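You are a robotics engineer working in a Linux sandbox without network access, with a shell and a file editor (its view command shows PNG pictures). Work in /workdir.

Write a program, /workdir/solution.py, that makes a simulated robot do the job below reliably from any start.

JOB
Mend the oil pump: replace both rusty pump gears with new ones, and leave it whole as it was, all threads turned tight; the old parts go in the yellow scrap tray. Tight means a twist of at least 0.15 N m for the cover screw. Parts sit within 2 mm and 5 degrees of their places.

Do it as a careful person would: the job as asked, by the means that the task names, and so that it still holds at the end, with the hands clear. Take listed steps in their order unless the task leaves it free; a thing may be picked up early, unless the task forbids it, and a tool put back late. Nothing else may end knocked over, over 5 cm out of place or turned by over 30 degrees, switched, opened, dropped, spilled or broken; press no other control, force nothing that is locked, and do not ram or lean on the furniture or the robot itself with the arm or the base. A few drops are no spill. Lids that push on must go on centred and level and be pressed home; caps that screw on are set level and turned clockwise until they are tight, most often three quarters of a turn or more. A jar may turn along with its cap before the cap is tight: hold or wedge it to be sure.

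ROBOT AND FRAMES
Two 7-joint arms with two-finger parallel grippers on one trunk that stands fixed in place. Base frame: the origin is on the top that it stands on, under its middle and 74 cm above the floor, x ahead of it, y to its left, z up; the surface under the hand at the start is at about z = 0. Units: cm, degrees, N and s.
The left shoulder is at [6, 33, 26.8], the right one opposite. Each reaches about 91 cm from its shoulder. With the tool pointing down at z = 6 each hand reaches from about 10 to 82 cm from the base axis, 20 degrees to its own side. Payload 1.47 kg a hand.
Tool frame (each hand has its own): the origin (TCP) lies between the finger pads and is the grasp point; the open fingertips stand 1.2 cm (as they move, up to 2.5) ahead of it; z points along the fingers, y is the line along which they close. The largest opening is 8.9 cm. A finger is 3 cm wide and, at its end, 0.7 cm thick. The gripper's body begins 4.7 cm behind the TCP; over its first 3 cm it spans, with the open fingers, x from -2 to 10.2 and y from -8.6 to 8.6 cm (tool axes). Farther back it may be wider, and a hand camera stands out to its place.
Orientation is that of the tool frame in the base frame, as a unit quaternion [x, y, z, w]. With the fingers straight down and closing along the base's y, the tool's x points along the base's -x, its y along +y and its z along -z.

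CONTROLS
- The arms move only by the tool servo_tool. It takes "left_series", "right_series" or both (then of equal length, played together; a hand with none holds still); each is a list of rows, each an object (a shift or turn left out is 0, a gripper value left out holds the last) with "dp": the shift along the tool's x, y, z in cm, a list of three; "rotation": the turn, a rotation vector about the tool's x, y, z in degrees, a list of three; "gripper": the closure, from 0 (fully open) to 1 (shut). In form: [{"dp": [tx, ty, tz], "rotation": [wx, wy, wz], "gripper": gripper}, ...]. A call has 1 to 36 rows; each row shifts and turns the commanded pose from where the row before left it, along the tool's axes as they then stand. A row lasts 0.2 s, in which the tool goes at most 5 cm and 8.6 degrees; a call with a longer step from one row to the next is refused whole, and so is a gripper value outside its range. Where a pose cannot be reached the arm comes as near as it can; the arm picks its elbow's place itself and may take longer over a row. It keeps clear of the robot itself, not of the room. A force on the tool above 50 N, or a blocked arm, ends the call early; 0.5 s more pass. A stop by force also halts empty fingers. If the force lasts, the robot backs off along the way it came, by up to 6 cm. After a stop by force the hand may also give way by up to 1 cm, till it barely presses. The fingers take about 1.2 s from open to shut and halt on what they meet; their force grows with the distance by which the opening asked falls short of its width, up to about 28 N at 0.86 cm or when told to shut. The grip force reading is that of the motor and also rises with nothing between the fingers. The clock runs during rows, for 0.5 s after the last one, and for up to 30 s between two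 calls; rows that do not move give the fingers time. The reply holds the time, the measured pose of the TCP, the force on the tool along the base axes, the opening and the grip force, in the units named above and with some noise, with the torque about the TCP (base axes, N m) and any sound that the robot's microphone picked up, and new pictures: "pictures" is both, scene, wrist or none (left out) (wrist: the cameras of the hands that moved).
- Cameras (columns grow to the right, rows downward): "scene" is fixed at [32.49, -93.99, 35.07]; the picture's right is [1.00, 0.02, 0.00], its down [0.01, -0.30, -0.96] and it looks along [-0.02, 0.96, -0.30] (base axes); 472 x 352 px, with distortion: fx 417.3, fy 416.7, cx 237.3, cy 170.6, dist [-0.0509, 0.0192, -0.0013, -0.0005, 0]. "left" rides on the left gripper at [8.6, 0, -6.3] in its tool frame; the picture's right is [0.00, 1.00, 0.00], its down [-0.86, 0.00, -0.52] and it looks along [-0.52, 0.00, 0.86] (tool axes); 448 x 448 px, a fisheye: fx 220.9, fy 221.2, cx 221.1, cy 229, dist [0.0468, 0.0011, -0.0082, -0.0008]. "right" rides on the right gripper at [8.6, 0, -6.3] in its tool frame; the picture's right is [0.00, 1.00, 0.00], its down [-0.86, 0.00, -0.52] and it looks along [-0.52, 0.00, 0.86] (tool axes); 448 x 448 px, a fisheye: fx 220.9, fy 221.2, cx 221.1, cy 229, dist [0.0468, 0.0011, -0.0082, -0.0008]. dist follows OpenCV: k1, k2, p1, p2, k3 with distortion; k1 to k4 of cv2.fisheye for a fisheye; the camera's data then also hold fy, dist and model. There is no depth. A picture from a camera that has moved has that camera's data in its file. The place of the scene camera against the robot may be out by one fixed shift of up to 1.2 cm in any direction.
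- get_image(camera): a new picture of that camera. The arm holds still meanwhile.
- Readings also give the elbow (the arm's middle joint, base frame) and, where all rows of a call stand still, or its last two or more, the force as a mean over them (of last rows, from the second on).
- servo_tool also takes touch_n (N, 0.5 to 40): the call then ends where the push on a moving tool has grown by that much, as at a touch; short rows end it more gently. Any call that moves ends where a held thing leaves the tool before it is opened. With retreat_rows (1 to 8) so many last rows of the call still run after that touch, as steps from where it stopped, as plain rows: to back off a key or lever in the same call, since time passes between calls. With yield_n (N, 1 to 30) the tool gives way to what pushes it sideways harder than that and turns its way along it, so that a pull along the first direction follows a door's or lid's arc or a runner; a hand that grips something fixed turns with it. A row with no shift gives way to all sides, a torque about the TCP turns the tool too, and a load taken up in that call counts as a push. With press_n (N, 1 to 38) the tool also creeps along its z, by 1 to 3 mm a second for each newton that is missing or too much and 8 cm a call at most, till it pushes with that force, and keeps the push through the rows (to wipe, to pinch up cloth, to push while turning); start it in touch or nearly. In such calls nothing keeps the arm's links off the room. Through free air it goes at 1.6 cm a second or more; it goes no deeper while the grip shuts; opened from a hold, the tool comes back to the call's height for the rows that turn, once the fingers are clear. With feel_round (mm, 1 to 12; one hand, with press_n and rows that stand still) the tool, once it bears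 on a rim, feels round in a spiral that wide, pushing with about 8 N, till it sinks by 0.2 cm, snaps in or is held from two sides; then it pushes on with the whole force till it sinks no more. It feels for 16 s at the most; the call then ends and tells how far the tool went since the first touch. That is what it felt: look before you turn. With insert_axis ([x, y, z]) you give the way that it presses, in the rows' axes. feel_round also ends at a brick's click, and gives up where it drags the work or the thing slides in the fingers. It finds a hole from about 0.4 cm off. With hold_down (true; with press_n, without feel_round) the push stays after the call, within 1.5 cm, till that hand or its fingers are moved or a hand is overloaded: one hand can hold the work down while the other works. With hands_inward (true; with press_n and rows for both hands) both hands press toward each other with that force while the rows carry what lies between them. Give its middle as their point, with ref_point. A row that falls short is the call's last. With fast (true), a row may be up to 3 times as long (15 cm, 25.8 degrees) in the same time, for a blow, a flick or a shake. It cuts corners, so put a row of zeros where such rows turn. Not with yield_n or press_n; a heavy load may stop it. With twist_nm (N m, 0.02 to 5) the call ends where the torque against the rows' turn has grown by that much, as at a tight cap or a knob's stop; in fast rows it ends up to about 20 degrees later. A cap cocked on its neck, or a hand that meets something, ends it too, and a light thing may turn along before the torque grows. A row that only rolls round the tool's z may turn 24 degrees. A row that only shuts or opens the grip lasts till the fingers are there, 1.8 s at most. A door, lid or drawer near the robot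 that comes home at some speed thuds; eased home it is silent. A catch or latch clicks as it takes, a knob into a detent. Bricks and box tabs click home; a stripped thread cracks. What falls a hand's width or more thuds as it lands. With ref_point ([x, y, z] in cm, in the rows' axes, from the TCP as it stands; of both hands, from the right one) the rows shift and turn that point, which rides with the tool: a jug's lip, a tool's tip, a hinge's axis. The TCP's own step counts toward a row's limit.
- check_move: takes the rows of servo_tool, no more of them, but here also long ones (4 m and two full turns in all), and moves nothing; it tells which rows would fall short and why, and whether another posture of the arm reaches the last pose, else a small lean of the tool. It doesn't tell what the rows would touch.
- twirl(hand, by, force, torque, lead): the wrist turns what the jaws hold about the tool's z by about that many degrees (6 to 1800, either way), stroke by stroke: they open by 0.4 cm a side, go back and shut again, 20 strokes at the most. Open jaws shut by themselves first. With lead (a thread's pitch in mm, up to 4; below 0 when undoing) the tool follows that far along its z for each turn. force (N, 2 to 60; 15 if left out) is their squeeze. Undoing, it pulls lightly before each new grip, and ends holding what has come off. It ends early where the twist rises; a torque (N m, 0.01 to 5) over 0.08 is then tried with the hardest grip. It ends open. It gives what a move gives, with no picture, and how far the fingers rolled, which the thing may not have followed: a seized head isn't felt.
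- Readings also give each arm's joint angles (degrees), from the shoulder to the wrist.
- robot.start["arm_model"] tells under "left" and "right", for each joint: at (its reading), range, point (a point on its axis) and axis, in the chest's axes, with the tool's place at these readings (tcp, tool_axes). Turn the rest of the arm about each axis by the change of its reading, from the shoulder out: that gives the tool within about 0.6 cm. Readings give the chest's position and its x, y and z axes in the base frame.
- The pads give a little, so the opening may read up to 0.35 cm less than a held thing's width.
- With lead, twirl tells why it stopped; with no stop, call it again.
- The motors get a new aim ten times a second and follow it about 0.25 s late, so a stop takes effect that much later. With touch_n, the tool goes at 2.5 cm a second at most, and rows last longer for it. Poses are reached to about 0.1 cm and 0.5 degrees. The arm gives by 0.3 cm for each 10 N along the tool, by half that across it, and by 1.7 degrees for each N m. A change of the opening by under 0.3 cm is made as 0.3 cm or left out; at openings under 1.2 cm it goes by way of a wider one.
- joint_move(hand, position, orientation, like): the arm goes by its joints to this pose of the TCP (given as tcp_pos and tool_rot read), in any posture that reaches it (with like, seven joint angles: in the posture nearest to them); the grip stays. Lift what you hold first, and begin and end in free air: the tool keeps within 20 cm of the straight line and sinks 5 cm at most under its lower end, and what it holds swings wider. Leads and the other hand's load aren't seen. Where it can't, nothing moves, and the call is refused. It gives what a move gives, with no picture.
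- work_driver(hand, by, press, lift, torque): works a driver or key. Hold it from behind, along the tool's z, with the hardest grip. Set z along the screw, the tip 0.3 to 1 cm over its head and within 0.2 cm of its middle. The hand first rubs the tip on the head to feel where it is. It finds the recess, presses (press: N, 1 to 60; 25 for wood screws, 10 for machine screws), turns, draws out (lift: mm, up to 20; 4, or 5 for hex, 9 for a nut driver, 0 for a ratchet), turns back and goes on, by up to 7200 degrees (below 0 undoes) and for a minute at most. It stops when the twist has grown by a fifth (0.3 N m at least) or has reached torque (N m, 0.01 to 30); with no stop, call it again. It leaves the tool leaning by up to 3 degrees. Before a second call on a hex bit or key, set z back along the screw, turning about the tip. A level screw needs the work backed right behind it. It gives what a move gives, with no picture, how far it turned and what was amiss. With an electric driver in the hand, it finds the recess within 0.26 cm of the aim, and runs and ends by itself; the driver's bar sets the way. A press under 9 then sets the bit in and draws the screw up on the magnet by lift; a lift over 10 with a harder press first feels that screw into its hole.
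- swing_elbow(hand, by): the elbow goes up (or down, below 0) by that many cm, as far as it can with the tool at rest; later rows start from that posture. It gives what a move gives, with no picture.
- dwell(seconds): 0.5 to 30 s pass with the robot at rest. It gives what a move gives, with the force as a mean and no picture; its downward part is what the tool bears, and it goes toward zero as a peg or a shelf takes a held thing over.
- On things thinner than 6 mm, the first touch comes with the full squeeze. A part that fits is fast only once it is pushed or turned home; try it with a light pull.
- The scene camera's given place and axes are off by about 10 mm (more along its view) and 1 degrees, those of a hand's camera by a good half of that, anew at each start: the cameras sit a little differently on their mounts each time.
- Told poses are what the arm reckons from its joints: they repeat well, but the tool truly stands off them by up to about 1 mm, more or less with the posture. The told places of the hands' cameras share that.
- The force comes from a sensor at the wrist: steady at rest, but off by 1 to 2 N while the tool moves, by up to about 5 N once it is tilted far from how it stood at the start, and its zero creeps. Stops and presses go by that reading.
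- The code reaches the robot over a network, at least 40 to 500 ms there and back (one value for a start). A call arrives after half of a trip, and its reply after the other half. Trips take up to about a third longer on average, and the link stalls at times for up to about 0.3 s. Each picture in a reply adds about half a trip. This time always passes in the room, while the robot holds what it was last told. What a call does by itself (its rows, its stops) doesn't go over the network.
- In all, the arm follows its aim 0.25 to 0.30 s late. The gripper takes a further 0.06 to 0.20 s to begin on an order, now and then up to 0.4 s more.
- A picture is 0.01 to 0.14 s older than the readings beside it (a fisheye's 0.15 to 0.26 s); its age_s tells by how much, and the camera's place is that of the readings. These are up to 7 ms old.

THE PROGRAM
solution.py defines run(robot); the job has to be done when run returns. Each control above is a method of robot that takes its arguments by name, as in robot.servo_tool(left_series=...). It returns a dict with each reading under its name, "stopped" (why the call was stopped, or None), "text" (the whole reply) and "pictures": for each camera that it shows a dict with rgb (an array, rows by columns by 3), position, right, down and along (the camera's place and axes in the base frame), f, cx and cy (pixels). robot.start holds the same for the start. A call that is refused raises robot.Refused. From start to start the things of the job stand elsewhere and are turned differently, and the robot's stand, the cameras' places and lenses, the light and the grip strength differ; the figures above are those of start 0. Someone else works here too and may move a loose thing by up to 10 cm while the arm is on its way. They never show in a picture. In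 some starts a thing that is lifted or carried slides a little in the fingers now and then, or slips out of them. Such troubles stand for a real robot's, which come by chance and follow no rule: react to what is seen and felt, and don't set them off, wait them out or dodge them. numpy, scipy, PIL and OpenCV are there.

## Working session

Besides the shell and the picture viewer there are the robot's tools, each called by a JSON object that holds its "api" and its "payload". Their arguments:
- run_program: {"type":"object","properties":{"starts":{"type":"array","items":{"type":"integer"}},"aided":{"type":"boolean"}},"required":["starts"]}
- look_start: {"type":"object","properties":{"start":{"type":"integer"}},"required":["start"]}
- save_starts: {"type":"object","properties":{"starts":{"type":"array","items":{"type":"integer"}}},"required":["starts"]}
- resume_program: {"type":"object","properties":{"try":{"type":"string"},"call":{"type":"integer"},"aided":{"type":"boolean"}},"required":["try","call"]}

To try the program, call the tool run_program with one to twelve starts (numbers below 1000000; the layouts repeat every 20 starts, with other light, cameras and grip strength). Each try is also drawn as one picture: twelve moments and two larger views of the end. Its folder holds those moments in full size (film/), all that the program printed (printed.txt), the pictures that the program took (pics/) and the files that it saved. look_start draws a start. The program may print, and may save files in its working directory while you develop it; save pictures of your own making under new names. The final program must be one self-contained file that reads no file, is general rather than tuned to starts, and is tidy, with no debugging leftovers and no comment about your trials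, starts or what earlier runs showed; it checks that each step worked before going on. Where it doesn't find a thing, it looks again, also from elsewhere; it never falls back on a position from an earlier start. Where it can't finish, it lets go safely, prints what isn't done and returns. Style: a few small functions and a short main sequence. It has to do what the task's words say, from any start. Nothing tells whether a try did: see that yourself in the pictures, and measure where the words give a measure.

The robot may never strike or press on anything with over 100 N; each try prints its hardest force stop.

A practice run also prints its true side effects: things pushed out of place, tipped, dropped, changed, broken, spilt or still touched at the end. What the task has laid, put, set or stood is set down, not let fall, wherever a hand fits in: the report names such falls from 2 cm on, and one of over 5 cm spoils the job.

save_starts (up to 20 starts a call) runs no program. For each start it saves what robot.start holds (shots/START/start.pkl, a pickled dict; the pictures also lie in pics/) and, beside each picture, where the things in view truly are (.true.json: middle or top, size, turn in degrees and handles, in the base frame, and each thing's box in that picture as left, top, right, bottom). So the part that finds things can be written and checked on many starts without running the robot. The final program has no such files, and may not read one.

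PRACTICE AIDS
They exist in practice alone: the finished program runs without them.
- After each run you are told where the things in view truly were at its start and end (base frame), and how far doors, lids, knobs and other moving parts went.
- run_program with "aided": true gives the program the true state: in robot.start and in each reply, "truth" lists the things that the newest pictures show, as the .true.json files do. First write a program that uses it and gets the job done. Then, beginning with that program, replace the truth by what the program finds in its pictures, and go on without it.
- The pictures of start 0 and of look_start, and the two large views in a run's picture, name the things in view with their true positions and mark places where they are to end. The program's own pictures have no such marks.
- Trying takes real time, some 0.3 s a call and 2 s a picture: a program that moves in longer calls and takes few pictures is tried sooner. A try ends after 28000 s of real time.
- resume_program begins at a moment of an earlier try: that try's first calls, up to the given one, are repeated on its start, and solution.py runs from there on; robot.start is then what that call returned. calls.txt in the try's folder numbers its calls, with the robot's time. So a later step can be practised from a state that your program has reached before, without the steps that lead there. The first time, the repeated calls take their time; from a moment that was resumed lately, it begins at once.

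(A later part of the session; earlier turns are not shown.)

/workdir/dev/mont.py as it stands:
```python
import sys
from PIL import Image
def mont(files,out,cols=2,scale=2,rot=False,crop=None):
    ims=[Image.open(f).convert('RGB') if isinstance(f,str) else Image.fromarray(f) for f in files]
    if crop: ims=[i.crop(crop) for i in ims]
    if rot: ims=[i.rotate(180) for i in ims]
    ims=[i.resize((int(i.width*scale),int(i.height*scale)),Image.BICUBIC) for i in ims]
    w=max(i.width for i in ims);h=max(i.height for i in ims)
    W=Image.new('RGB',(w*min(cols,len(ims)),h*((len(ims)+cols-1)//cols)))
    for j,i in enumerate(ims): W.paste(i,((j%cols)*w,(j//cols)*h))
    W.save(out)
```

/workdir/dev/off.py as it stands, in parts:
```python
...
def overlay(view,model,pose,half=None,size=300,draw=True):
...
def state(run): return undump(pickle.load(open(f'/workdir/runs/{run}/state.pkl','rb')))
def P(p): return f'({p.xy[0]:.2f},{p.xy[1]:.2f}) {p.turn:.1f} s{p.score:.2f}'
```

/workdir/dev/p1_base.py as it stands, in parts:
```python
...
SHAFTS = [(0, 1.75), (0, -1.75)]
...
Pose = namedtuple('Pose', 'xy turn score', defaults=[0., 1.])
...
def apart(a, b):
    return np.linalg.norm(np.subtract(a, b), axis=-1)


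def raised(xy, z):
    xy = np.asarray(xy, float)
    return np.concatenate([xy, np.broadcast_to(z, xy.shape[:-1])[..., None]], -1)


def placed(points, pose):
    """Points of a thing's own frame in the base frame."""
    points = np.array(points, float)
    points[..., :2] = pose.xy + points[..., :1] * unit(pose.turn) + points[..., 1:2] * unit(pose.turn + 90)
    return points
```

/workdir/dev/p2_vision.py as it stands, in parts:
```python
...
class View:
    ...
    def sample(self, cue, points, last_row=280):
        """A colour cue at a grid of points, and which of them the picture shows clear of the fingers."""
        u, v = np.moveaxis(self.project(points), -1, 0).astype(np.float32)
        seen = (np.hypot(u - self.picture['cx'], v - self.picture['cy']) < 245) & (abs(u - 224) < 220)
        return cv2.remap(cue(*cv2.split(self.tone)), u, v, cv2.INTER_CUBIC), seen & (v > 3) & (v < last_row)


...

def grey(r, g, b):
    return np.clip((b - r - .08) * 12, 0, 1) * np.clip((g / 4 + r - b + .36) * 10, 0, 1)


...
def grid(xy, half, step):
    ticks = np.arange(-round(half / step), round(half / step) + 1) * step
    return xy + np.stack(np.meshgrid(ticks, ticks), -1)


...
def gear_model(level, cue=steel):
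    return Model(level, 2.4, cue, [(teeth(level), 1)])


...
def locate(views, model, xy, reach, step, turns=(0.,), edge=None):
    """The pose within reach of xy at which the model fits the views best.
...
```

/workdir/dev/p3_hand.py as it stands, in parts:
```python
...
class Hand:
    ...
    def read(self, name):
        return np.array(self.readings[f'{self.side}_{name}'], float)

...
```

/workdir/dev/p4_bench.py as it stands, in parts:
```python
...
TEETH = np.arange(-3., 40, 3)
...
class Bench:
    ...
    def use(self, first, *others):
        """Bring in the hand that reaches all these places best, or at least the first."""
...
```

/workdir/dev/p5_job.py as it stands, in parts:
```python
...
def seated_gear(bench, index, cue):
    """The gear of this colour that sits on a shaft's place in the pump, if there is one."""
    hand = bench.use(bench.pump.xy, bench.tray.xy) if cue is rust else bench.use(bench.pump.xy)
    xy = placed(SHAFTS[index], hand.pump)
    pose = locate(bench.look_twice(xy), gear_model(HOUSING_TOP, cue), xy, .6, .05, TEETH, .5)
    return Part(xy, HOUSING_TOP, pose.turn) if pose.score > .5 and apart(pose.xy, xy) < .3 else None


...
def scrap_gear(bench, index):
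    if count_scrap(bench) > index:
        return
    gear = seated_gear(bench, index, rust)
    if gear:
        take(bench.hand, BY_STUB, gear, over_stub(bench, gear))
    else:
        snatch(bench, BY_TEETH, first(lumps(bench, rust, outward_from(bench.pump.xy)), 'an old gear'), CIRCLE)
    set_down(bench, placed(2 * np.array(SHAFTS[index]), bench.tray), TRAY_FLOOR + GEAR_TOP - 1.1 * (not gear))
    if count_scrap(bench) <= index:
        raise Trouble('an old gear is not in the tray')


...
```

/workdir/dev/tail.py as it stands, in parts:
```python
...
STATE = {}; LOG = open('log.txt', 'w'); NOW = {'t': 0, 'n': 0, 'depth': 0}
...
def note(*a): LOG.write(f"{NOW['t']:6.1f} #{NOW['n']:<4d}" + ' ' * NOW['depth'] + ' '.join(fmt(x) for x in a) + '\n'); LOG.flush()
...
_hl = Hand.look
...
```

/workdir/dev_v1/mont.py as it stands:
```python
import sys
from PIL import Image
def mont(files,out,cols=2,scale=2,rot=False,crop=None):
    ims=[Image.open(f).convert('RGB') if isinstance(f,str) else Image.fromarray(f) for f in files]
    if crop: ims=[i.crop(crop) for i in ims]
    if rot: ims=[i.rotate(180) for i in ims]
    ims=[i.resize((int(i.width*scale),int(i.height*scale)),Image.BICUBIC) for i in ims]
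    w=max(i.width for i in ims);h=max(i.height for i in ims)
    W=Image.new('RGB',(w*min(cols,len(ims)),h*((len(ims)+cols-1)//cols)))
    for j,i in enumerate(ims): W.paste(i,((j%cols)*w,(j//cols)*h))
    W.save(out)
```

```bash
cd /workdir; cat dev/tail.py dev/lg dev/off.py dev/drops.py dev/x2.py dev/build.sh; cat /tmp/a.py
```

```text
# ======== dev harness ========
import pickle, time, traceback, functools, os
np.set_printoptions(precision=2, suppress=True, linewidth=200)
STATE = {}; LOG = open('log.txt', 'w'); NOW = {'t': 0, 'n': 0, 'depth': 0}
ALLT = pickle.load(open('/workdir/dev/allT.pkl', 'rb'))
def layout(robot): return int(os.getcwd().rsplit('start', 1)[1]) % 20
def fmt(a):
    if isinstance(a, tuple) and hasattr(a, '_fields'):
        if isinstance(a, Hold): return next(k for k, v in globals().items() if v is a)
        if isinstance(a, Model): return f'M({a.level:.1f},{a.cue.__name__})'
        return type(a).__name__[0] + '(' + ','.join(fmt(x) for x in a) + ')'
    if isinstance(a, (float, np.floating)): return f'{a:.2f}'
    if isinstance(a, np.ndarray): return str(a) if a.size < 8 else f'arr{a.shape}'
    if isinstance(a, (list, tuple)): return '[' + ','.join(fmt(x) for x in a) + ']' if len(a) < 5 else f'list{len(a)}'
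    if isinstance(a, Hand): return a.side[0]
    if isinstance(a, (Bench, View)): return ''
    if callable(a): return getattr(a, '__name__', 'fn')
    return str(a)
def note(*a): LOG.write(f"{NOW['t']:6.1f} #{NOW['n']:<4d}" + ' ' * NOW['depth'] + ' '.join(fmt(x) for x in a) + '\n'); LOG.flush()
def logged(f, enter=False):
    @functools.wraps(f)
    def g(*a, **k):
        if enter: note('>', f.__name__, *a); NOW['depth'] += 1
        try: r = f(*a, **k)
        except Exception as e:
            if enter: NOW['depth'] -= 1
            note('!', f.__name__, repr(e)); raise
        if enter: NOW['depth'] -= 1; note('<', f.__name__, r)
        else: note('=', f.__name__, *a, *[f'{x}={fmt(y)}' for x, y in k.items()], '->', r)
        return r
    return g
class Spy:
    def __init__(s, robot): s.r = robot; s.start = robot.start; s.Refused = robot.Refused
    def __getattr__(s, name):
        f = getattr(s.r, name)
        def g(*a, **k):
            r = f(*a, **k); NOW['n'] += 1; NOW['t'] = r.get('time', NOW['t'])
            side = 'left' if 'left_series' in k or 'left' in (k.get('hand'), k.get('camera')) else 'right'
            opts = {x: y for x, y in k.items() if not x.endswith('series')}
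            if name == 'check_move':
                if 'short' in r['text']: note('  check', side, r['text'][:170])
            elif name == 'get_image':
                T = [t for t in r.get('truth', []) if 'centre' in t and t['name'] not in ('leaflet',) and any(w in t['name'] for w in ('pump', 'cover screw', 'key', 'scrap', 'gear board'))]
                T = [f"{t['name'].replace('pump ', '')}{t['centre']}y{t['yaw']:.0f}" + (f"T{t['tilt']}" if t['tilt'] else '') for t in T]
                new = [t for t in T if t not in NOW.setdefault('seen', set())]; NOW['seen'] |= set(T)
                note('  pic', side, *new)
            elif name != 'dwell':
                q = Rotation.from_quat(r[side + '_tool_rot']).as_matrix()
                ex = [l for l in r['text'].split('\n') if not l.startswith(('left_', 'right_', 'chest', 'time', 'left joints', 'right joints'))]
                note('  ' + name[:5], side[0], len(k.get(side + '_series', [])), opts or '', r[side + '_tcp_pos'], f'h{bearing(q[:, 1]) + 90:.1f}', 'w', r[side + '_width'], 'F', r[side + '_contact_force'], 'Tz', r[side + '_wrist_torque'][2], 'J7', r[side + '_joint angles'][6], ' / '.join(ex)[:260])
            return r
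        return g
for _n in [n for n in globals().get('QUIET', ('locate', 'calibrate', 'carve')) if n in globals()]: globals()[_n] = logged(globals()[_n])
_sb = spot_bolts
def spot_bolts(*a):
    global locate
    keep = locate; locate = getattr(keep, '__wrapped__', keep)
    try: return _sb(*a)
    finally: locate = keep
for _n in [n for n in 'take snatch set_down seat press_home refind spin_screws lift_cover fit_cover find_cover scrap_gear inspect find_gear shift_gear fit_gear find_parts hold_key stand_key lay_key find_key_hole tighten_screw return_key seated_gear count_scrap fetch_stray insert_gear free_hand'.split() if n in globals()]: globals()[_n] = logged(globals()[_n], True)
STEPS = [(s[0], globals()[s[1].__name__], *s[2:]) for s in STEPS]
for _c, _ns in ((Hand, ('lower',)), (Bench, ('choose', 'free_spot', 'use'))):
    for _n in _ns: setattr(_c, _n, logged(getattr(_c, _n)))
_run = run
_binit = Bench.__init__
def _bi(s, robot): _binit(s, robot); STATE['bench'] = s
Bench.__init__ = _bi
_hl = Hand.look
def _look(s):
    v = _hl(s); STATE.setdefault('views', []).append((NOW['n'], s.side, v)); return v
Hand.look = _look
_ts = Bench.take_stock
def _stock(s, views):
    global locate
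    keep = locate; locate = getattr(keep, '__wrapped__', keep)
    try: _ts(s, views)
    finally: locate = keep
    note('STOCK', s.pump, s.tray, s.board, s.key, *s.spots)
Bench.take_stock = _stock
def dump(x):
    if isinstance(x, View): return ('View', x.picture, x.fix.copy())
    if isinstance(x, Bench): return {k: dump(v) for k, v in vars(x).items()}
    if isinstance(x, Hand): return {k: dump(v) for k, v in vars(x).items() if k in ('side', 'fix', 'pump', 'load', 'parked')}
    if isinstance(x, dict): return {k: dump(v) for k, v in x.items()}
    if isinstance(x, (list, tuple)): return [dump(v) for v in x]
    return x
def run(robot):
    try: _run(Spy(robot))
    except Exception:
        note(traceback.format_exc()); print(traceback.format_exc()[-400:])
    finally: print('t', NOW['t'], 'calls', NOW['n']); pickle.dump(dump(STATE), open('state.pkl', 'wb'))
#!/bin/sh
# usage: lg RUN PATTERN BEFORE AFTER [MAXCOUNT] : compact log excerpt
sed -e 's/ stopped in row \([0-9]*\) ([a-z]* hand): \(.\{18\}\).*/ STOP\1 \2/' -e "s/{'touch_n': \([0-9]*\)}/t\1/" -e 's/ J7 [-0-9.]*//' -e 's/servo //' -e 's/  */ /g' /workdir/runs/$1/log.txt | grep -v "= choose\|= free_spot\|= use\|^ *[0-9.]* #[0-9]* pic [a-z]*$\|None$" | grep -m ${5:-1} -B $3 -A $4 -- "$2" | cut -c1-${W:-200}
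import pickle,sys,time,glob,json
exec(''.join(open(f'/workdir/dev/{f}.py').read() for f in('p1_base','p2_vision','p3_hand','p4_bench','p5_job')))
sys.path.insert(0,'/workdir/dev')
from mont import mont
from cam import load as loadpic
np.set_printoptions(precision=2,suppress=True,linewidth=150)
ALLT=pickle.load(open('/workdir/dev/allT.pkl','rb'))
def overlay(view,model,pose,half=None,size=300,draw=True):
    half=half or model.radius*1.3; step=2*half/size
    uv=view.project(raised(grid(pose.xy,half,step),model.level)).astype(np.float32)
    im=cv2.remap(view.picture['rgb'],uv[...,0],uv[...,1],cv2.INTER_CUBIC); n=im.shape[0]//2
    if draw=='paint': im=np.repeat(np.uint8(np.clip(paint(view,model,pose,n,step)*150+80,0,255))[...,None],3,2)
    elif draw=='cue': im=np.repeat(np.uint8(np.clip(view.sample(model.cue,raised(grid(pose.xy,half,step),model.level))[0]*150+80,0,255))[...,None],3,2)
    elif draw:
      for c,s in (model.faces(view,pose) if callable(model.faces) else model.faces):
        cells=(view.cast(placed(c,pose),model.level)-pose.xy)/step+n
        cv2.polylines(im,[np.int32(cells*16)],True,(0,255,0),1,cv2.LINE_AA,4)
    return np.ascontiguousarray(im.transpose(1,0,2)[::-1,::-1])
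def undump(x):
    if isinstance(x,list) and len(x)==3 and isinstance(x[0],str) and x[0]=='View' or isinstance(x,tuple) and len(x)==3 and isinstance(x[0],str) and x[0]=='View': return View(x[1],x[2])
    if isinstance(x,dict): return {k:undump(v) for k,v in x.items()}
    if isinstance(x,list): return [undump(v) for v in x]
    return x
def state(run): return undump(pickle.load(open(f'/workdir/runs/{run}/state.pkl','rb')))
def P(p): return f'({p.xy[0]:.2f},{p.xy[1]:.2f}) {p.turn:.1f} s{p.score:.2f}'
exec(open('/workdir/dev/off.py').read())
def drops(*runs):
    out=[]
    for r in runs:
        for f in sorted(glob.glob(f'/workdir/runs/{r}_start*/state.pkl')):
            for d in undump(pickle.load(open(f,'rb'))).get('drops',[]):
                if len(d['views'])>2: d['run']=f.split('/')[-2]; out.append(d)
    return out
def crop(v,c,half=6,size=170):
    p=v.project(np.array(c,float)); r=half/apart(v.origin,c)*221
    M=np.array([[2*r/size,0,p[0]-r],[0,2*r/size,p[1]-r]])
    return cv2.warpAffine(v.picture['rgb'],M,(size,size),flags=cv2.WARP_INVERSE_MAP|cv2.INTER_CUBIC),M
# practice only: let go of parts on purpose and record views of them
RNG = np.random.default_rng()
DROPS = []
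_carry = Bench.carry
def _dropcarry(self, goal):
    hand = self.hand
    move = hand.move
    def dropping(*goals, opening=None):
        rows = hand.rows(hand.path(goals))[:36]
        k = min(len(rows) - 1, int(RNG.choice([0, 1, 1, 2, 2, 3])) if RNG.random() < (.8 if hand.load.kind is not GEAR or self.phase == 'old' else .3) else max(0, len(rows) - int(RNG.integers(1, 5))))
        rows[k]['gripper'] = closure(hand.read('width') + 1)
        kind, hand.load = hand.load.kind, None
        hand.servo(rows[:k + 4]); hand.track(afresh=True)
        note('DROP', kind, k, len(rows))
        raise Slipped('let go')
    hand.move = dropping
    try: _carry(self, goal)
    finally: del hand.move
Bench.carry = _dropcarry
def record(bench, name, before):
    hand = bench.hand
    hand.rise(17); hand.grip(9)
    found = None
    for xy in (hand.here.xy, bench.pump.xy, bench.board.xy, bench.tray.xy):
        with suppress(Trouble):
            bench.look_at(xy, 26)
            T = hand.robot.get_image(camera=hand.side)['truth']
            C = [t for t in T if t['name'] == name and 'centre' in t and all(apart(t['centre'], b['centre']) > .3 or t['tilt'] != b['tilt'] for b in before if b['name'] == name)]
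            if C: found = C[0]; break
    before += [t for t in T if 'centre' in t]
    if not found: return note('NOTFOUND', name)
    xy = np.array(found['centre'][:2]) + RNG.normal(0, 2, 2)
    views = bench.look_round(xy)
    T = hand.robot.get_image(camera=hand.side)['truth']
    STATE.setdefault('drops', []).append(dict(name=name, truth=found, all=T, xy=xy, views=views, blocks=bench.obstacles(), pump=hand.pump, spots=list(bench.spots)))
    print(name, found['centre'], found['tilt'], len(views), [(t['centre'], t['tilt']) for t in T if t['name'] == 'cover screw' and 'cover' in name])
def run(robot):
    bench = Bench(robot)
    persist(bench, find_parts)
    before = [t for t in ALLT[layout(robot)] if 'centre' in t]
    C = next(t for t in before if t['name'] == 'pump cover')['centre']
    before += [dict(name='rusty pump gear', centre=[C[0], C[1] + s * 1.75, 3.7], tilt=0) for s in (1, -1)]
    def key(bench):
        bench.use(bench.pump.xy, bench.key.xy); take_key(bench); drive(bench, SCREWS[0])
    for bench.phase, name, step in [('cover', 'pump cover', (lift_cover,)), ('old', 'rusty pump gear', (scrap_gear, 0)), ('old', 'rusty pump gear', (scrap_gear, 1)),
                       ('new', 'new pump gear', (fit_gear, 0)), ('new', 'new pump gear', (fit_gear, 1)), ('key', 'red hex key', (key,))]:
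        try: step[0](bench, *step[1:])
        except Slipped: record(bench, name, before)
        except Trouble as t: print(name, t); bench.hand.load = None; bench.hand.grip(4); bench.hand.rise()
#!/bin/sh
# usage: build.sh main.py [dev]   -> solution.py
cd /workdir; cat dev/p1_base.py dev/p2_vision.py dev/p3_hand.py dev/p4_bench.py "$@" > solution.py; python3 -m py_compile solution.py && wc -l solution.py
exec(open('/workdir/dev/drops.py').read())
D=drops('022')
for i,d in enumerate(D):
    c=np.array(d['truth']['centre'])
    if 'cover' in d['name'] or i in (4,6,9,17,18,24,29):
        t=time.time()
        tops = COVER_THICK + np.array([0, 1.2, 2.5, HOUSING_TOP, HOUSING_TOP + STUB])
        print(i,d['name'][:5],c,d['truth']['tilt'],d['truth']['yaw'],[P(locate(d['views'], cover_model(top), d['xy'], 12, .3, HALF_CIRCLE, 1.2)) for top in tops] if 'cover' in d['name'] else [round(float(locate(d['views'], cover_model(top), d['pump'].xy, 2, .3, HALF_CIRCLE, 1.2).score),2) for top in tops],f'{time.time()-t:.1f}')
    if 'key' in d['name']:
        cells=grid(d['xy'],14,.4); t=time.time()
        lump=carve(d['views'],red,cells,np.zeros(cells.shape[:2])); t=time.time()-t
        views=d['views'][1::3]
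        key = locate(views, LYING_KEY, lump.xy, 6, .2, np.arange(0, 361, 6), 1.2)
        key = locate(views, LYING_KEY, key.xy, .4, .05, key.turn + np.arange(-6, 7, 1.5), .8)
        print(i,'key',c,d['truth']['tilt'],d['truth']['yaw'],lump.xy,f'{lump.z:.1f} {lump.turn:.0f}',P(key),f'{t:.1f}')
```

```bash
cd /workdir; sed -i "s/d\['pump'\].xy/d['pump'][0]/" /tmp/a.py; time python3 /tmp/a.py
```

```text
2 key [41.9 13.7  7.6] 26 -87.0 [40.5  14.86] 11.0 94 (42.28,10.26) 194.0 s0.19 0.3
3 pump  [39.9 -0.2  1.3] 180 -87.0 ['(40.21,-0.14) 5.6 s0.36', '(39.97,-0.18) 2.9 s0.55', '(39.58,-0.13) 0.4 s0.35', '(27.53,7.80) 0.5 s0.33', '(50.08,-2.51) -77.5 s0.32'] 1.2
4 rusty [22.1  2.5  3. ] 46 39.0 [0.12, 0.09, 0.16, 0.35, 0.19] 1.8
6 new p [26.   6.4  7.4] 0 -44.0 [0.13, 0.1, 0.17, 0.34, 0.13] 1.8
7 key [38.  -3.3  4.3] 133 -26.0 [36.5  -5.88] 1.8 154 (34.69,-10.06) 245.6 s0.28 0.4
8 pump  [ 29.9 -30.4   3.8] 34 -99.0 ['(29.31,-29.67) 21.8 s0.26', '(29.57,-30.13) 3.9 s0.31', '(30.05,-28.60) -20.0 s0.30', '(27.11,-22.37) -0.2 s0.31', '(20.25,-45.26) -7.3 s0.23'] 1.2
9 rusty [ 27.3 -20.1   5.1] 15 -87.0 [0.09, 0.08, 0.13, 0.28, 0.09] 1.6
12 key [ 44.  -38.3   5.3] 180 -25.0 [ 43.91 -38.34] 1.7 157 (41.98,-42.16) 244.2 s0.36 0.2
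14 key [ 26.7 -26.2   0.9] 90 101.0 [ 30.68 -25.38] 1.6 102 (35.21,-24.43) 11.8 s0.45 0.3
15 pump  [ 10.2 -11.9   1.3] 180 -61.0 ['(10.27,-11.94) 34.7 s0.35', '(10.36,-11.94) 29.6 s0.58', '(10.44,-11.81) 26.4 s0.41', '(22.09,-7.20) 2.9 s0.40', '(0.57,-14.72) 76.9 s0.20'] 1.7
17 rusty [22.3 -6.7  4.9] 58 -89.0 [0.09, 0.08, 0.12, 0.42, 0.15] 1.8
18 new p [24.3 -3.3  6.5] 36 54.0 [0.1, 0.08, 0.18, 0.31, 0.17] 1.8
20 key [29.  19.   5.7] 2 -88.0 [29.11 19.17] 9.8 92 (33.97,14.83) 174.5 s0.20 0.3
22 key [36.3 31.6  3.9] 126 -126.0 [39.01 29.61] 1.7 54 (42.65,26.74) 322.7 s0.33 0.3
23 pump  [ 17.7 -14.6   1.9] 7 -100.0 ['(17.68,-14.56) -9.1 s0.52', '(17.69,-14.64) -8.7 s0.49', '(24.74,-5.68) -60.1 s0.25', '(27.13,-12.16) 1.0 s0.44', '(27.10,-12.44) 8.6 s0.32'] 1.6
24 rusty [ 28.5 -10.9   5.9] 1 -80.0 [0.09, 0.07, 0.14, 0.3, 0.13] 1.7
26 key [41.3 -6.   0.9] 90 71.0 [37.33 -4.66] 1.7 71 (41.38,-6.04) 341.2 s0.53 0.3
27 pump  [42.7 -9.7  1.3] 180 -143.0 ['(42.61,-9.54) -49.7 s0.36', '(42.71,-9.64) -52.5 s0.59', '(42.77,-9.76) -53.0 s0.43', '(55.23,-21.13) 56.8 s0.24', '(32.96,-1.35) -69.6 s0.33'] 1.5
29 rusty [ 27.2 -10.8   4.8] 133 55.0 [0.1, 0.08, 0.13, 0.38, 0.11] 1.8
32 key [ 25.3 -21.5   1.5] 88 102.0 [ 29.38 -20.66] 2.0 102 (25.25,-21.38) 190.5 s0.25 0.3
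33 pump  [ 26.  -11.4   1.8] 8 -100.0 ['(25.88,-11.29) -10.9 s0.61', '(26.05,-11.34) -9.8 s0.49', '(21.52,-2.60) -73.3 s0.20', '(17.60,-12.08) 1.3 s0.30', '(39.37,-0.09) -10.7 s0.27'] 1.6
36 key [28.5 -9.9  2.7] 93 26.0 [26.33 -6.2 ] 2.5 -154 (28.36,-9.98) 296.3 s0.25 0.3
37 pump  [ 32.9 -20.1   1.3] 0 -101.0 ['(32.92,-20.09) -9.9 s0.69', '(33.07,-19.82) -9.4 s0.43', '(31.24,-5.91) -68.3 s0.23', '(23.20,-21.78) 1.8 s0.29', '(36.60,-5.22) 10.3 s0.21'] 1.6
40 key [ 14.3 -12.6   1.6] 90 90.0 [ 18.46 -12.71] 1.9 90 (13.83,-12.54) 179.3 s0.35 0.3
real	0m52.909s
user	0m49.718s
sys	0m3.300s
```

{"api": "run_program", "payload": {"starts": [0,9,16,17], "aided": true}}

```text
start 0: the program ran to its end; ended at 6186 s after 2804 calls; force stops 0; side effects: none; picture: runs/023_start0/film.png
truly, at the start (base frame, cm): new pump gear middle [19.2, 23.3, 2.6], turned 179.0 degrees; new pump gear middle [19.8, -0.7, 2.6], turned 132.0 degrees; pump cover middle [27.2, -12.0, 6.1], turned -90.0 degrees; cover screw middle [23.7, -8.9, 5.4], turned -90.0 degrees; cover screw middle [30.7, -15.1, 5.4], turned -90.0 degrees; yellow scrap tray top [28.1, -35.9, 0.4], turned -52.0 degrees; leaflet middle [58.1, -21.6, 13.3], turned -71.0 degrees; red hex key middle [24.7, 15.6, 5.7], turned -63.0 degrees; yellow scrap tray middle [28.1, -35.9, 1.5], turned -52.0 degrees; gear board middle [21.0, 13.7, 1.6], turned -63.0 degrees
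truly, at the end (base frame, cm): new pump gear middle [19.2, 23.3, 2.6], turned 179.0 degrees; new pump gear middle [19.8, -0.7, 2.6], turned 132.0 degrees; pump cover middle [12.1, -10.0, 1.3], turned -45.0 degrees; cover screw middle [7.3, -10.2, 1.1], turned -168.0 degrees; cover screw middle [16.7, -9.7, 1.1], turned -156.0 degrees; rusty pump gear middle [27.2, -10.2, 3.7], turned -90.0 degrees; rusty pump gear middle [27.2, -13.8, 3.7], turned -72.0 degrees; yellow scrap tray top [28.1, -35.9, 0.4], turned -52.0 degrees; gudgeon pin middle [27.7, -102.0, 3.8], turned -90.0 degrees; pin board middle [30.5, -102.0, 2.4], turned -90.0 degrees; connecting rod middle [36.0, -113.0, 8.0], turned -90.0 degrees
scrap_gear: the fingers did not get hold of a part
scrap_gear: the fingers did not get hold of a part
scrap_gear: the fingers did not get hold of a part
scrap_gear: the fingers did not get hold of a part
scrap_gear: the fingers did not get hold of a part
scrap_gear: the fingers did not get hold of a part
scrap_gear: the fingers did not get hold of a part
scrap_gear: the fingers did not get hold of a part
Not done: scrapping the left gear, scrapping the right gear, fitting the new left gear, fitting the new right gear, putting the cover on, running the screws in, tightening the far screw, tightening the near screw, putting the key back
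t 6185.8 calls 2804

start 9: the program did not end by itself; ended at 1788 s after 1379 calls; force stops 0; side effects: none; picture: runs/023_start9/film.png
truly, at the start (base frame, cm): new pump gear middle [35.6, 17.4, 2.1], turned -53.0 degrees; new pump gear middle [26.5, 42.8, 2.6], turned 31.0 degrees; pump cover middle [27.2, 8.0, 6.1], turned -90.0 degrees; cover screw middle [23.7, 11.1, 5.4], turned -90.0 degrees; cover screw middle [30.7, 4.9, 5.4], turned -90.0 degrees; yellow scrap tray top [21.9, -21.3, 0.4], turned -120.0 degrees; leaflet middle [64.5, 2.6, 13.3], turned -92.0 degrees; red hex key middle [39.2, 26.7, 5.7], turned -101.0 degrees; gear board middle [35.1, 27.5, 1.6], turned -101.0 degrees
truly, at the end (base frame, cm): new pump gear middle [35.6, 17.4, 2.1], turned -53.0 degrees; new pump gear middle [26.5, 42.8, 2.6], turned 31.0 degrees; pump cover middle [42.1, 8.1, 1.3], turned -105.0 degrees; cover screw middle [39.5, 12.0, 1.1], turned 133.0 degrees; rusty pump gear middle [27.2, 9.8, 3.7], turned -90.0 degrees; rusty pump gear middle [27.2, 6.2, 3.7], turned -72.0 degrees; yellow scrap tray top [21.9, -21.3, 0.4], turned -120.0 degrees; red hex key middle [39.2, 26.7, 5.7], turned -101.0 degrees; gear board middle [35.1, 27.5, 1.6], turned -101.0 degrees; connecting rod middle [36.0, -93.0, 8.0], turned -90.0 degrees; gudgeon pin middle [27.7, -82.0, 3.8], turned -90.0 degrees; new piston middle [24.0, -95.5, 2.4], turned -66.0 degrees; rod rack middle [36.0, -93.0, 5.1], turned -90.0 degrees; pin board middle [30.5, -82.0, 2.4], turned -90.0 degrees
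scrap_gear: an old gear was found nowhere
scrap_gear: an old gear was found nowhere
scrap_gear: an old gear was found nowhere

start 16: the program did not end by itself; ended at 2936 s after 1884 calls; force stops 0; side effects: none; picture: runs/023_start16/film.png
truly, at the start (base frame, cm): new pump gear middle [18.6, 0.8, 2.6], turned 12.0 degrees; new pump gear middle [35.3, -7.3, 2.2], turned 154.0 degrees; pump cover middle [27.2, -17.0, 6.1], turned -90.0 degrees; cover screw middle [23.7, -13.9, 5.4], turned -90.0 degrees; cover screw middle [30.7, -20.1, 5.4], turned -90.0 degrees; yellow scrap tray top [27.6, -36.0, 0.4], turned -87.0 degrees; red hex key middle [43.4, -1.1, 5.7], turned -117.0 degrees; gear board middle [39.7, 0.8, 1.6], turned -117.0 degrees; leaflet middle [64.6, -14.5, 13.3], turned -91.0 degrees; yellow scrap tray middle [27.6, -36.0, 1.5], turned -87.0 degrees
truly, at the end (base frame, cm): new pump gear middle [18.6, 0.8, 2.6], turned 12.0 degrees; new pump gear middle [35.3, -7.3, 2.2], turned 154.0 degrees; pump cover middle [42.0, -17.0, 1.3], turned -105.0 degrees; cover screw middle [39.3, -13.1, 1.1], turned 126.0 degrees; cover screw middle [44.5, -20.9, 1.1], turned 135.0 degrees; rusty pump gear middle [27.2, -15.2, 3.7], turned -90.0 degrees; rusty pump gear middle [27.2, -18.8, 3.7], turned -72.0 degrees; yellow scrap tray top [27.6, -36.0, 0.4], turned -87.0 degrees; yellow scrap tray middle [27.6, -36.0, 1.5], turned -87.0 degrees; red hex key middle [43.4, -1.1, 5.7], turned -117.0 degrees; gear board middle [39.7, 0.8, 1.6], turned -117.0 degrees; leaflet middle [64.6, -14.5, 13.3], turned -91.0 degrees
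scrap_gear: there is no room for the fingers
scrap_gear: the fingers did not get hold of a part
scrap_gear: the fingers did not get hold of a part
scrap_gear: the fingers did not get hold of a part
scrap_gear: the fingers did not get hold of a part

start 17: the program ran to its end; ended at 3123 s after 1830 calls; force stops 0; side effects: none; picture: runs/023_start17/film.png
truly, at the start (base frame, cm): new pump gear middle [17.4, 18.6, 2.6], turned 122.0 degrees; new pump gear middle [20.0, 32.4, 2.6], turned -124.0 degrees; pump cover middle [27.2, 8.0, 6.1], turned -90.0 degrees; cover screw middle [23.7, 11.1, 5.4], turned -90.0 degrees; cover screw middle [30.7, 4.9, 5.4], turned -90.0 degrees; yellow scrap tray top [29.9, -22.0, 0.4], turned -69.0 degrees; red hex key middle [42.4, 27.0, 5.7], turned -85.0 degrees; gear board middle [38.2, 26.6, 1.6], turned -85.0 degrees; leaflet middle [62.0, -0.7, 13.3], turned -90.0 degrees; yellow scrap tray middle [29.9, -22.0, 1.5], turned -69.0 degrees
truly, at the end (base frame, cm): new pump gear middle [17.4, 18.6, 2.6], turned 122.0 degrees; new pump gear middle [20.0, 32.4, 2.6], turned -124.0 degrees; pump cover middle [13.9, -4.9, 1.3], turned -75.0 degrees; cover screw middle [18.1, -6.9, 1.1], turned 153.0 degrees; rusty pump gear middle [27.2, 9.8, 3.7], turned -91.0 degrees; rusty pump gear middle [27.2, 6.2, 3.7], turned -72.0 degrees; yellow scrap tray top [29.9, -22.0, 0.4], turned -69.0 degrees; connecting rod middle [36.0, -93.0, 8.0], turned -90.0 degrees; gudgeon pin middle [27.7, -82.0, 3.8], turned -90.0 degrees; new piston middle [24.0, -95.5, 2.4], turned -66.0 degrees; rod rack middle [36.0, -93.0, 5.1], turned -90.0 degrees; pin board middle [30.5, -82.0, 2.4], turned -90.0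 degrees
scrap_gear: an old gear was found nowhere
scrap_gear: an old gear was found nowhere
scrap_gear: an old gear was found nowhere
scrap_gear: an old gear was found nowhere
scrap_gear: an old gear was found nowhere
scrap_gear: the arm was stopped on its way
scrap_gear: the arm was stopped on its way
scrap_gear: the arm was stopped on its way
Not done: scrapping the left gear, scrapping the right gear, fitting the new left gear, fitting the new right gear, putting the cover on, running the screws in, tightening the far screw, tightening the near screw, putting the key back
t 3122.8 calls 1830
```

```bash
cd /workdir; W=220 dev/lg 023_start9 "> scrap_gear" 0 40 1; for s in 0 16 17; do W=220 dev/lg 023_start$s "> seated_gear" 0 14 1 | grep "locate\|seated"; done
```

```text
 218.8 #102 > scrap_gear 0
 218.8 #102 > count_scrap 
 218.8 #102 > refind M(3.0,yellow) P([ 21.08 -21.21],-30.67,0.93) 24
 221.8 #104 r 10 [26.98,-24.63,23.78] h149.9 w 3.16 F [-0.10,0.20,-0.40] Tz 0.00 
 223.0 #106 pic right cover[42.1, 8.1, 1.3]y-105 cover screw[39.5, 12.0, 1.1]y133 cover screw[44.7, 4.2, 1.1]y136 rusty gear[27.2, 9.8, 3.7]y-90 rusty gear[27.2, 6.2, 3.7]y-72
 223.0 #106 = locate [] M(3.0,yellow) [ 21.08 -21.21] 12 0.30 arr(19,) -> P([ 21.8 -21.31],-30.39,0.94)
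 223.0 #106 < refind P([ 21.8 -21.31],-30.39,0.94)
 224.6 #108 r 1 [27.84,-24.75,23.92] h150.0 w 3.16 F [0.00,0.40,-0.10] Tz 0.00 
 225.7 #110 < count_scrap 0
 225.7 #110 > seated_gear 0 rust
 228.7 #112 r 8 [32.15,9.83,14.46] h179.5 w 3.16 F [0.10,0.30,-0.30] Tz -0.01 
 233.8 #116 r 14 [25.83,4.99,14.49] h75.0 w 3.16 F [0.10,0.60,-0.20] Tz 0.00 
 235.0 #118 = locate [,] M(4.8,rust) [27.12 9.74] 0.60 0.05 arr(15,) 0.50 -> P([26.96 9.83],17.48,0.39)
 238.3 #120 r 10 [19.03,-3.42,15.92] h2.7 w 3.16 F [0.10,0.60,-0.20] Tz 0.00 
 242.0 #124 r 3 [28.23,2.51,15.96] h2.7 w 3.16 F [-0.10,0.60,-0.20] Tz -0.01 
 245.7 #128 r 3 [27.82,13.48,16.03] h2.7 w 3.16 F [0.00,0.40,-0.20] Tz -0.01 
 249.6 #132 r 8 [22.67,11.35,15.98] h62.8 w 3.13 F [0.00,0.50,-0.20] Tz -0.01 
 252.7 #136 r 3 [13.42,5.43,16.00] h62.7 w 3.16 F [-0.10,0.40,-0.30] Tz -0.01 
 256.8 #140 r 8 [22.47,-5.14,16.05] h122.8 w 3.16 F [0.00,0.50,-0.40] Tz -0.01 
 261.1 #144 r 7 [45.39,-0.90,16.07] h173.8 w 3.13 F [-0.20,0.30,-0.50] Tz -0.01 
 266.4 #148 r 15 [41.84,-2.37,16.05] h54.1 w 3.16 F [-0.40,0.60,-0.40] Tz -0.01 
 269.3 #152 r 3 [43.09,8.53,16.04] h53.9 w 3.16 F [0.00,0.80,0.00] Tz -0.02 
 272.2 #156 r 3 [34.17,14.93,16.00] h53.9 w 3.16 F [-0.40,0.50,-0.20] Tz -0.01 
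 275.1 #160 r 3 [24.04,10.52,16.06] h53.7 w 3.13 F [-0.10,0.40,0.00] Tz -0.01 
 279.9 #164 r 8 [31.40,-1.23,16.00] h114.0 w 3.13 F [-0.10,0.50,-0.30] Tz -0.01 
 288.1 #167 r 27 [16.06,-90.10,40.00] h-80.0 w 3.16 F [-0.10,0.40,0.00] Tz -0.01 
 295.9 #169 l 35 [28.98,7.51,22.10] h165.2 w 8.87 F [-0.70,-0.40,0.20] Tz 0.00 
 298.8 #173 l 3 [30.24,8.23,14.57] h185.4 w 8.87 F [-0.40,-0.30,0.50] Tz 0.02 
 302.9 #177 l 9 [30.08,18.62,14.60] h255.3 w 8.87 F [-0.60,-0.40,0.50] Tz 0.02 
 306.1 #181 l 5 [25.49,11.59,14.55] h-64.9 w 8.87 F [-0.70,-0.30,0.20] Tz 0.03 
 310.2 #185 l 7 [26.08,8.30,22.04] h-14.7 w 8.87 F [-0.80,0.10,0.10] Tz 0.02 
 314.1 #189 l 8 [25.67,6.45,14.53] h45.0 w 8.87 F [-0.30,-0.20,0.30] Tz 0.02 
 317.1 #193 l 3 [26.74,7.06,14.52] h65.1 w 8.87 F [-0.70,-0.30,0.40] Tz 0.01 
 318.2 #195 = calibrate list7 P([27.12 7.99],0.02,27) -> P([27.28 8.02],-0.06,25)
 327.5 #197 l 36 [13.17,12.52,15.95] h142.2 w 8.87 F [-0.40,-0.40,0.10] Tz 0.02 
 328.6 #199 ! choose Trouble('a place is out of reach')
 330.6 #201 l 4 [22.14,-1.05,15.90] h172.3 w 8.87 F [-0.60,-0.20,0.10] Tz 0.02 
 334.5 #205 l 8 [28.99,11.13,15.99] h232.5 w 8.87 F [-0.20,0.10,0.40] Tz 0.03 
 340.6 #209 l 19 [17.24,11.96,15.93] h22.0 w 8.87 F [-0.70,-0.10,0.30] Tz 0.02 
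 344.5 #213 l 8 [15.33,13.41,15.97] h82.5 w 8.87 F [-0.40,-0.30,0.40] Tz 0.02 
 348.8 #217 l 7 [24.34,-14.44,15.98] h65.8 w 8.87 F [-0.30,-0.40,0.10] Tz 0.01 
 260.1 #110 > seated_gear 0 rust
 272.2 #118 = locate [,] M(4.8,rust) [ 27.18 -10.22] 0.60 0.05 arr(15,) 0.50 -> P([ 27.27 -10.16],19.19,0.34)
 217.6 #110 > seated_gear 0 rust
 226.6 #118 = locate [,] M(4.8,rust) [ 27.23 -15.25] 0.60 0.05 arr(15,) 0.50 -> P([ 27.27 -15.18],17.67,0.49)
 242.2 #110 > seated_gear 0 rust
 252.9 #118 = locate [,] M(4.8,rust) [27.12 9.69] 0.60 0.05 arr(15,) 0.50 -> P([27.04 9.86],17.03,0.39)
```

```bash
cd /workdir; ls runs/023_start0 runs/023_start9; cat > /tmp/b.py <<'E'
exec(open('/workdir/dev/off.py').read())
ims=[]
for r in ('023_start0','023_start17'):
    S=state(r); V=[(n,v) for n,s,v in S['views'] if 110<n<120]
    pump=S['bench']['hands'][0]['pump']; pump=Pose(*pump)
    xy=placed(SHAFTS[0],pump)
    for n,v in V:
        m=gear_model(4.8,rust)
        for d in (False,'cue',True): ims.append(overlay(v,m,Pose(xy,18),4,260,d))
mont(ims,'/tmp/o.png',6,1)
E
python3 /tmp/b.py
```

```text
runs/023_start0:
calls.txt
film
film.png
log.txt
pics
printed.txt
solution.py
state.pkl

runs/023_start9:
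calls.txt
film
film.png
log.txt
pics
printed.txt
solution.py
```

View /tmp/o.png

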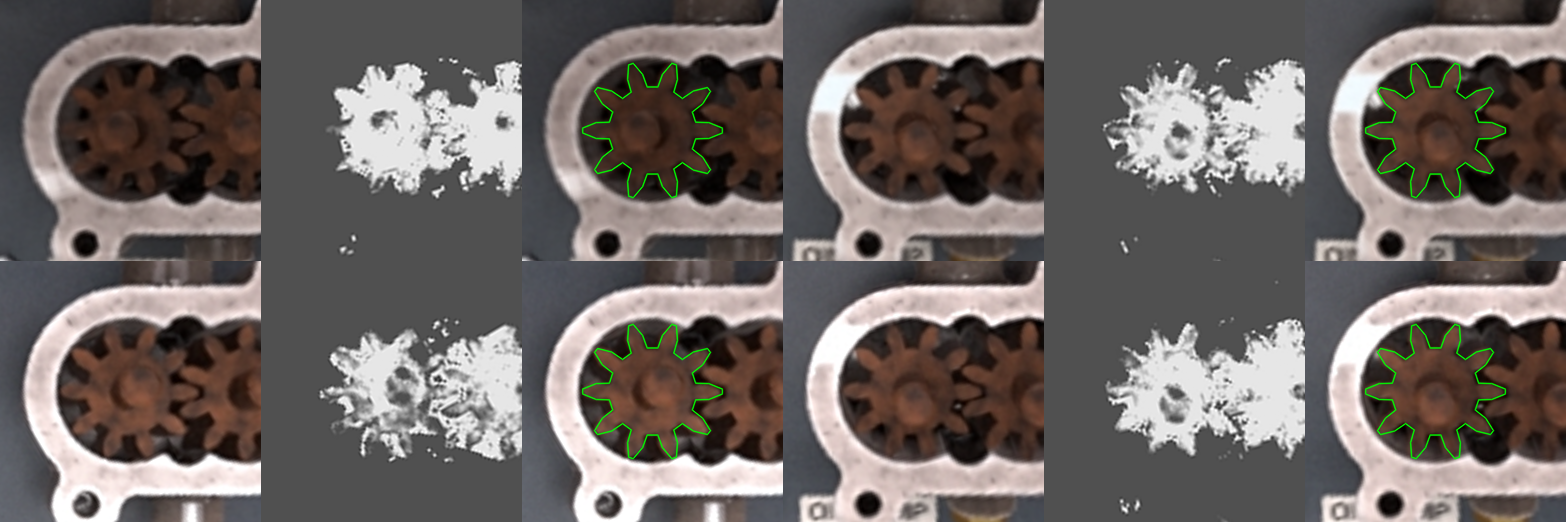

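```bash
cd /workdir; ls runs | tail -40 | tr '\n' ' '; cat > /tmp/b.py <<'E'
exec(open('/workdir/dev/off.py').read())
cues=dict(r=lambda r,g,b: np.clip(r,-2,0), r2=lambda r,g,b: np.clip(2*r-g,-2,0), r3=lambda r,g,b: np.clip(r,-1.6,-.3),rb=lambda r,g,b: np.clip(np.exp(r)-np.exp(b),0,.3))
for r in ('023_start0','023_start17'):
    S=state(r); V=[v for n,s,v in S['views'] if 110<n<120]
    pump=S['bench']['hands'][0]['pump']; pump=Pose(*pump)
    for i in (0,1):
        xy=placed(SHAFTS[i],pump)
        print(r,i,xy,[(k,P(locate(V,gear_model(4.8,c),xy,.6,.05,TEETH,.5))) for k,c in cues.items()])
        print([np.median(v.sample(lambda *t:t[k],raised(grid(xy,1,.1),4.8))[0]).round(2) for v in V for k in range(3)])
E
python3 /tmp/b.py
```

```text
016_start5 016_start6 016_start7 017_start7 018_start2 018_start9 019_start11 019_start2 019_start4 019_start9 020_start0 020_start1 020_start10 020_start16 020_start17 020_start18 020_start3 020_start5 020_start6 020_start7 020_start8 020_start9 021_start10 021_start3 021_start5 021_start6 022_start12 022_start13 022_start14 022_start15 022_start19 022_start3 022_start4 022_start5 022_start6 022_start7 023_start0 023_start16 023_start17 023_start9 023_start0 0 [ 27.18 -10.22] [('r', '(27.17,-10.20) 18.2 s0.55'), ('r2', '(27.17,-10.20) 18.2 s0.59'), ('r3', '(27.17,-10.19) 18.1 s0.61'), ('rb', '(27.17,-10.23) 18.6 s0.30')]
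[np.float32(-0.57), np.float32(-0.71), np.float32(-0.76), np.float32(-0.32), np.float32(-0.44), np.float32(-0.48)]
023_start0 1 [ 27.18 -13.72] [('r', '(27.18,-13.80) -0.0 s0.55'), ('r2', '(27.18,-13.80) -0.0 s0.59'), ('r3', '(27.18,-13.81) -0.0 s0.61'), ('rb', '(27.21,-13.77) -0.9 s0.36')]
[np.float32(-0.49), np.float32(-0.65), np.float32(-0.71), np.float32(-0.45), np.float32(-0.59), np.float32(-0.66)]
023_start17 0 [27.12  9.69] [('r', '(27.12,9.73) 17.4 s0.57'), ('r2', '(27.11,9.74) 17.5 s0.62'), ('r3', '(27.12,9.74) 17.4 s0.60'), ('rb', '(27.11,9.76) 17.8 s0.39')]
[np.float32(-0.21), np.float32(-0.33), np.float32(-0.38), np.float32(-0.3), np.float32(-0.44), np.float32(-0.49)]
023_start17 1 [27.12  6.19] [('r', '(27.10,6.13) -0.2 s0.57'), ('r2', '(27.10,6.13) -0.3 s0.61'), ('r3', '(27.10,6.12) -0.2 s0.61'), ('rb', '(27.10,6.20) -1.4 s0.39')]
[np.float32(-0.23), np.float32(-0.36), np.float32(-0.44), np.float32(-0.4), np.float32(-0.54), np.float32(-0.6)]
```

```bash
cd /workdir; tail -3 runs/023_start9/printed.txt; tail -3 runs/023_start9/log.txt | cut -c1-200; tail -2 runs/023_start9/calls.txt; free -m; du -sh runs; df -h /workdir | tail -1; ls -la --time-style=full-iso runs/023_start*/log.txt runs/023_start*/solution.py; grep -c . runs/020_start0/calls.txt; dmesg 2>/dev/null | tail -3
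```

```text
scrap_gear: an old gear was found nowhere
scrap_gear: an old gear was found nowhere
scrap_gear: an old gear was found nowhere
1782.6 #1376 = choose  list7 8.87 0.50 -> G([28.11 47.15],16,96.87,0.00)
1786.2 #1377   servo l 8  [28.24,47.14,15.95] h96.6 w 8.87 F [0.60,-0.90,-1.10] Tz 0.04 J7 64.50 
1787.4 #1379   pic left
1378 1787.4 s dwell
1379 1787.5 s get_image
               total        used        free      shared  buff/cache   available
Mem:            3984         361        3299          13         546        3622
Swap:              0           0           0
2.7G	runs
/dev/vda        252G  4.1G   78G   5% /
-rw-r--r-- 1 agent agent 178971 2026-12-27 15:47:09.686701785 +0000 runs/023_start0/log.txt
-rw-r--r-- 1 agent agent  59078 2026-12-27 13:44:34.835448042 +0000 runs/023_start0/solution.py
-rw-r--r-- 1 agent agent 127093 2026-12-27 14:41:28.722498800 +0000 runs/023_start16/log.txt
-rw-r--r-- 1 agent agent  59078 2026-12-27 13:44:32.775772055 +0000 runs/023_start16/solution.py
-rw-r--r-- 1 agent agent 119866 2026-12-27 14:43:01.126503560 +0000 runs/023_start17/log.txt
-rw-r--r-- 1 agent agent  59078 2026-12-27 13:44:34.232739438 +0000 runs/023_start17/solution.py
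-rw-r--r-- 1 agent agent  87446 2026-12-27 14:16:20.434421114 +0000 runs/023_start9/log.txt
-rw-r--r-- 1 agent agent  59078 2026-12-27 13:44:34.352831761 +0000 runs/023_start9/solution.py
304
```

```bash
cd /workdir; python3 - <<'E'
import re
p='dev/tail.py'; s=open(p).read()
s=s.replace("""v = _hl(s); STATE.setdefault('views', []).append((NOW['n'], s.side, v)); return v""",
"""v = _hl(s); STATE.setdefault('views', []).append((NOW['n'], s.side, NOW.get('in', ''), ('View', v.picture, v.fix))); return v""")
s=s.replace("""    if isinstance(x, View): return ('View', x.picture, x.fix.copy())""","""    if isinstance(x, View): return ('View', x.picture, x.fix.copy())
    if callable(x): return None""")
s=s.replace("""        if enter: note('>', f.__name__, *a); NOW['depth'] += 1
""","""        if enter: note('>', f.__name__, *a); NOW['depth'] += 1; keep = NOW.get('in', ''); NOW['in'] = keep + '/' + f.__name__
""")
s=s.replace("""            if enter: NOW['depth'] -= 1
""","""            if enter: NOW['depth'] -= 1; NOW['in'] = keep
""")
s=s.replace("""        if enter: NOW['depth'] -= 1; note('<', f.__name__, r)""","""        if enter: NOW['depth'] -= 1; NOW['in'] = keep; note('<', f.__name__, r)""")
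s=s.replace("""            r = f(*a, **k); NOW['n'] += 1;""","""            if NOW['t'] > globals().get('LIMIT', 1500): raise TimeoutError('dev limit')
            r = f(*a, **k); NOW['n'] += 1;""")
s=s.replace("print(traceback.format_exc()[-400:])","print(traceback.format_exc()[-250:] if 'dev limit' not in traceback.format_exc()[-30:] else 'LIMIT in ' + NOW.get('in', ''))")
open(p,'w').write(s)
p='dev/p2_vision.py'; s=open(p).read()
s=s.replace('''def grey(r, g, b):''','''def ruddy(r, g, b):
    return np.clip(2 * r - g, -2, 0)


def grey(r, g, b):''')
open(p,'w').write(s)
p='dev/p5_job.py'; s=open(p).read()
s=s.replace("if cue is rust else bench.use(bench.pump.xy)","if cue is ruddy else bench.use(bench.pump.xy)").replace("seated_gear(bench, index, rust)","seated_gear(bench, index, ruddy)").replace("if pose.score > .5 and apart(pose.xy, xy) < .3","if pose.score > .4 and apart(pose.xy, xy) < .3")
open(p,'w').write(s)
E
dev/build.sh dev/p5_job.py dev/tail.py; rm -rf runs/00* runs/01[0-5]*; du -sh runs
```

```text
1293 solution.py
2.5G	runs
```

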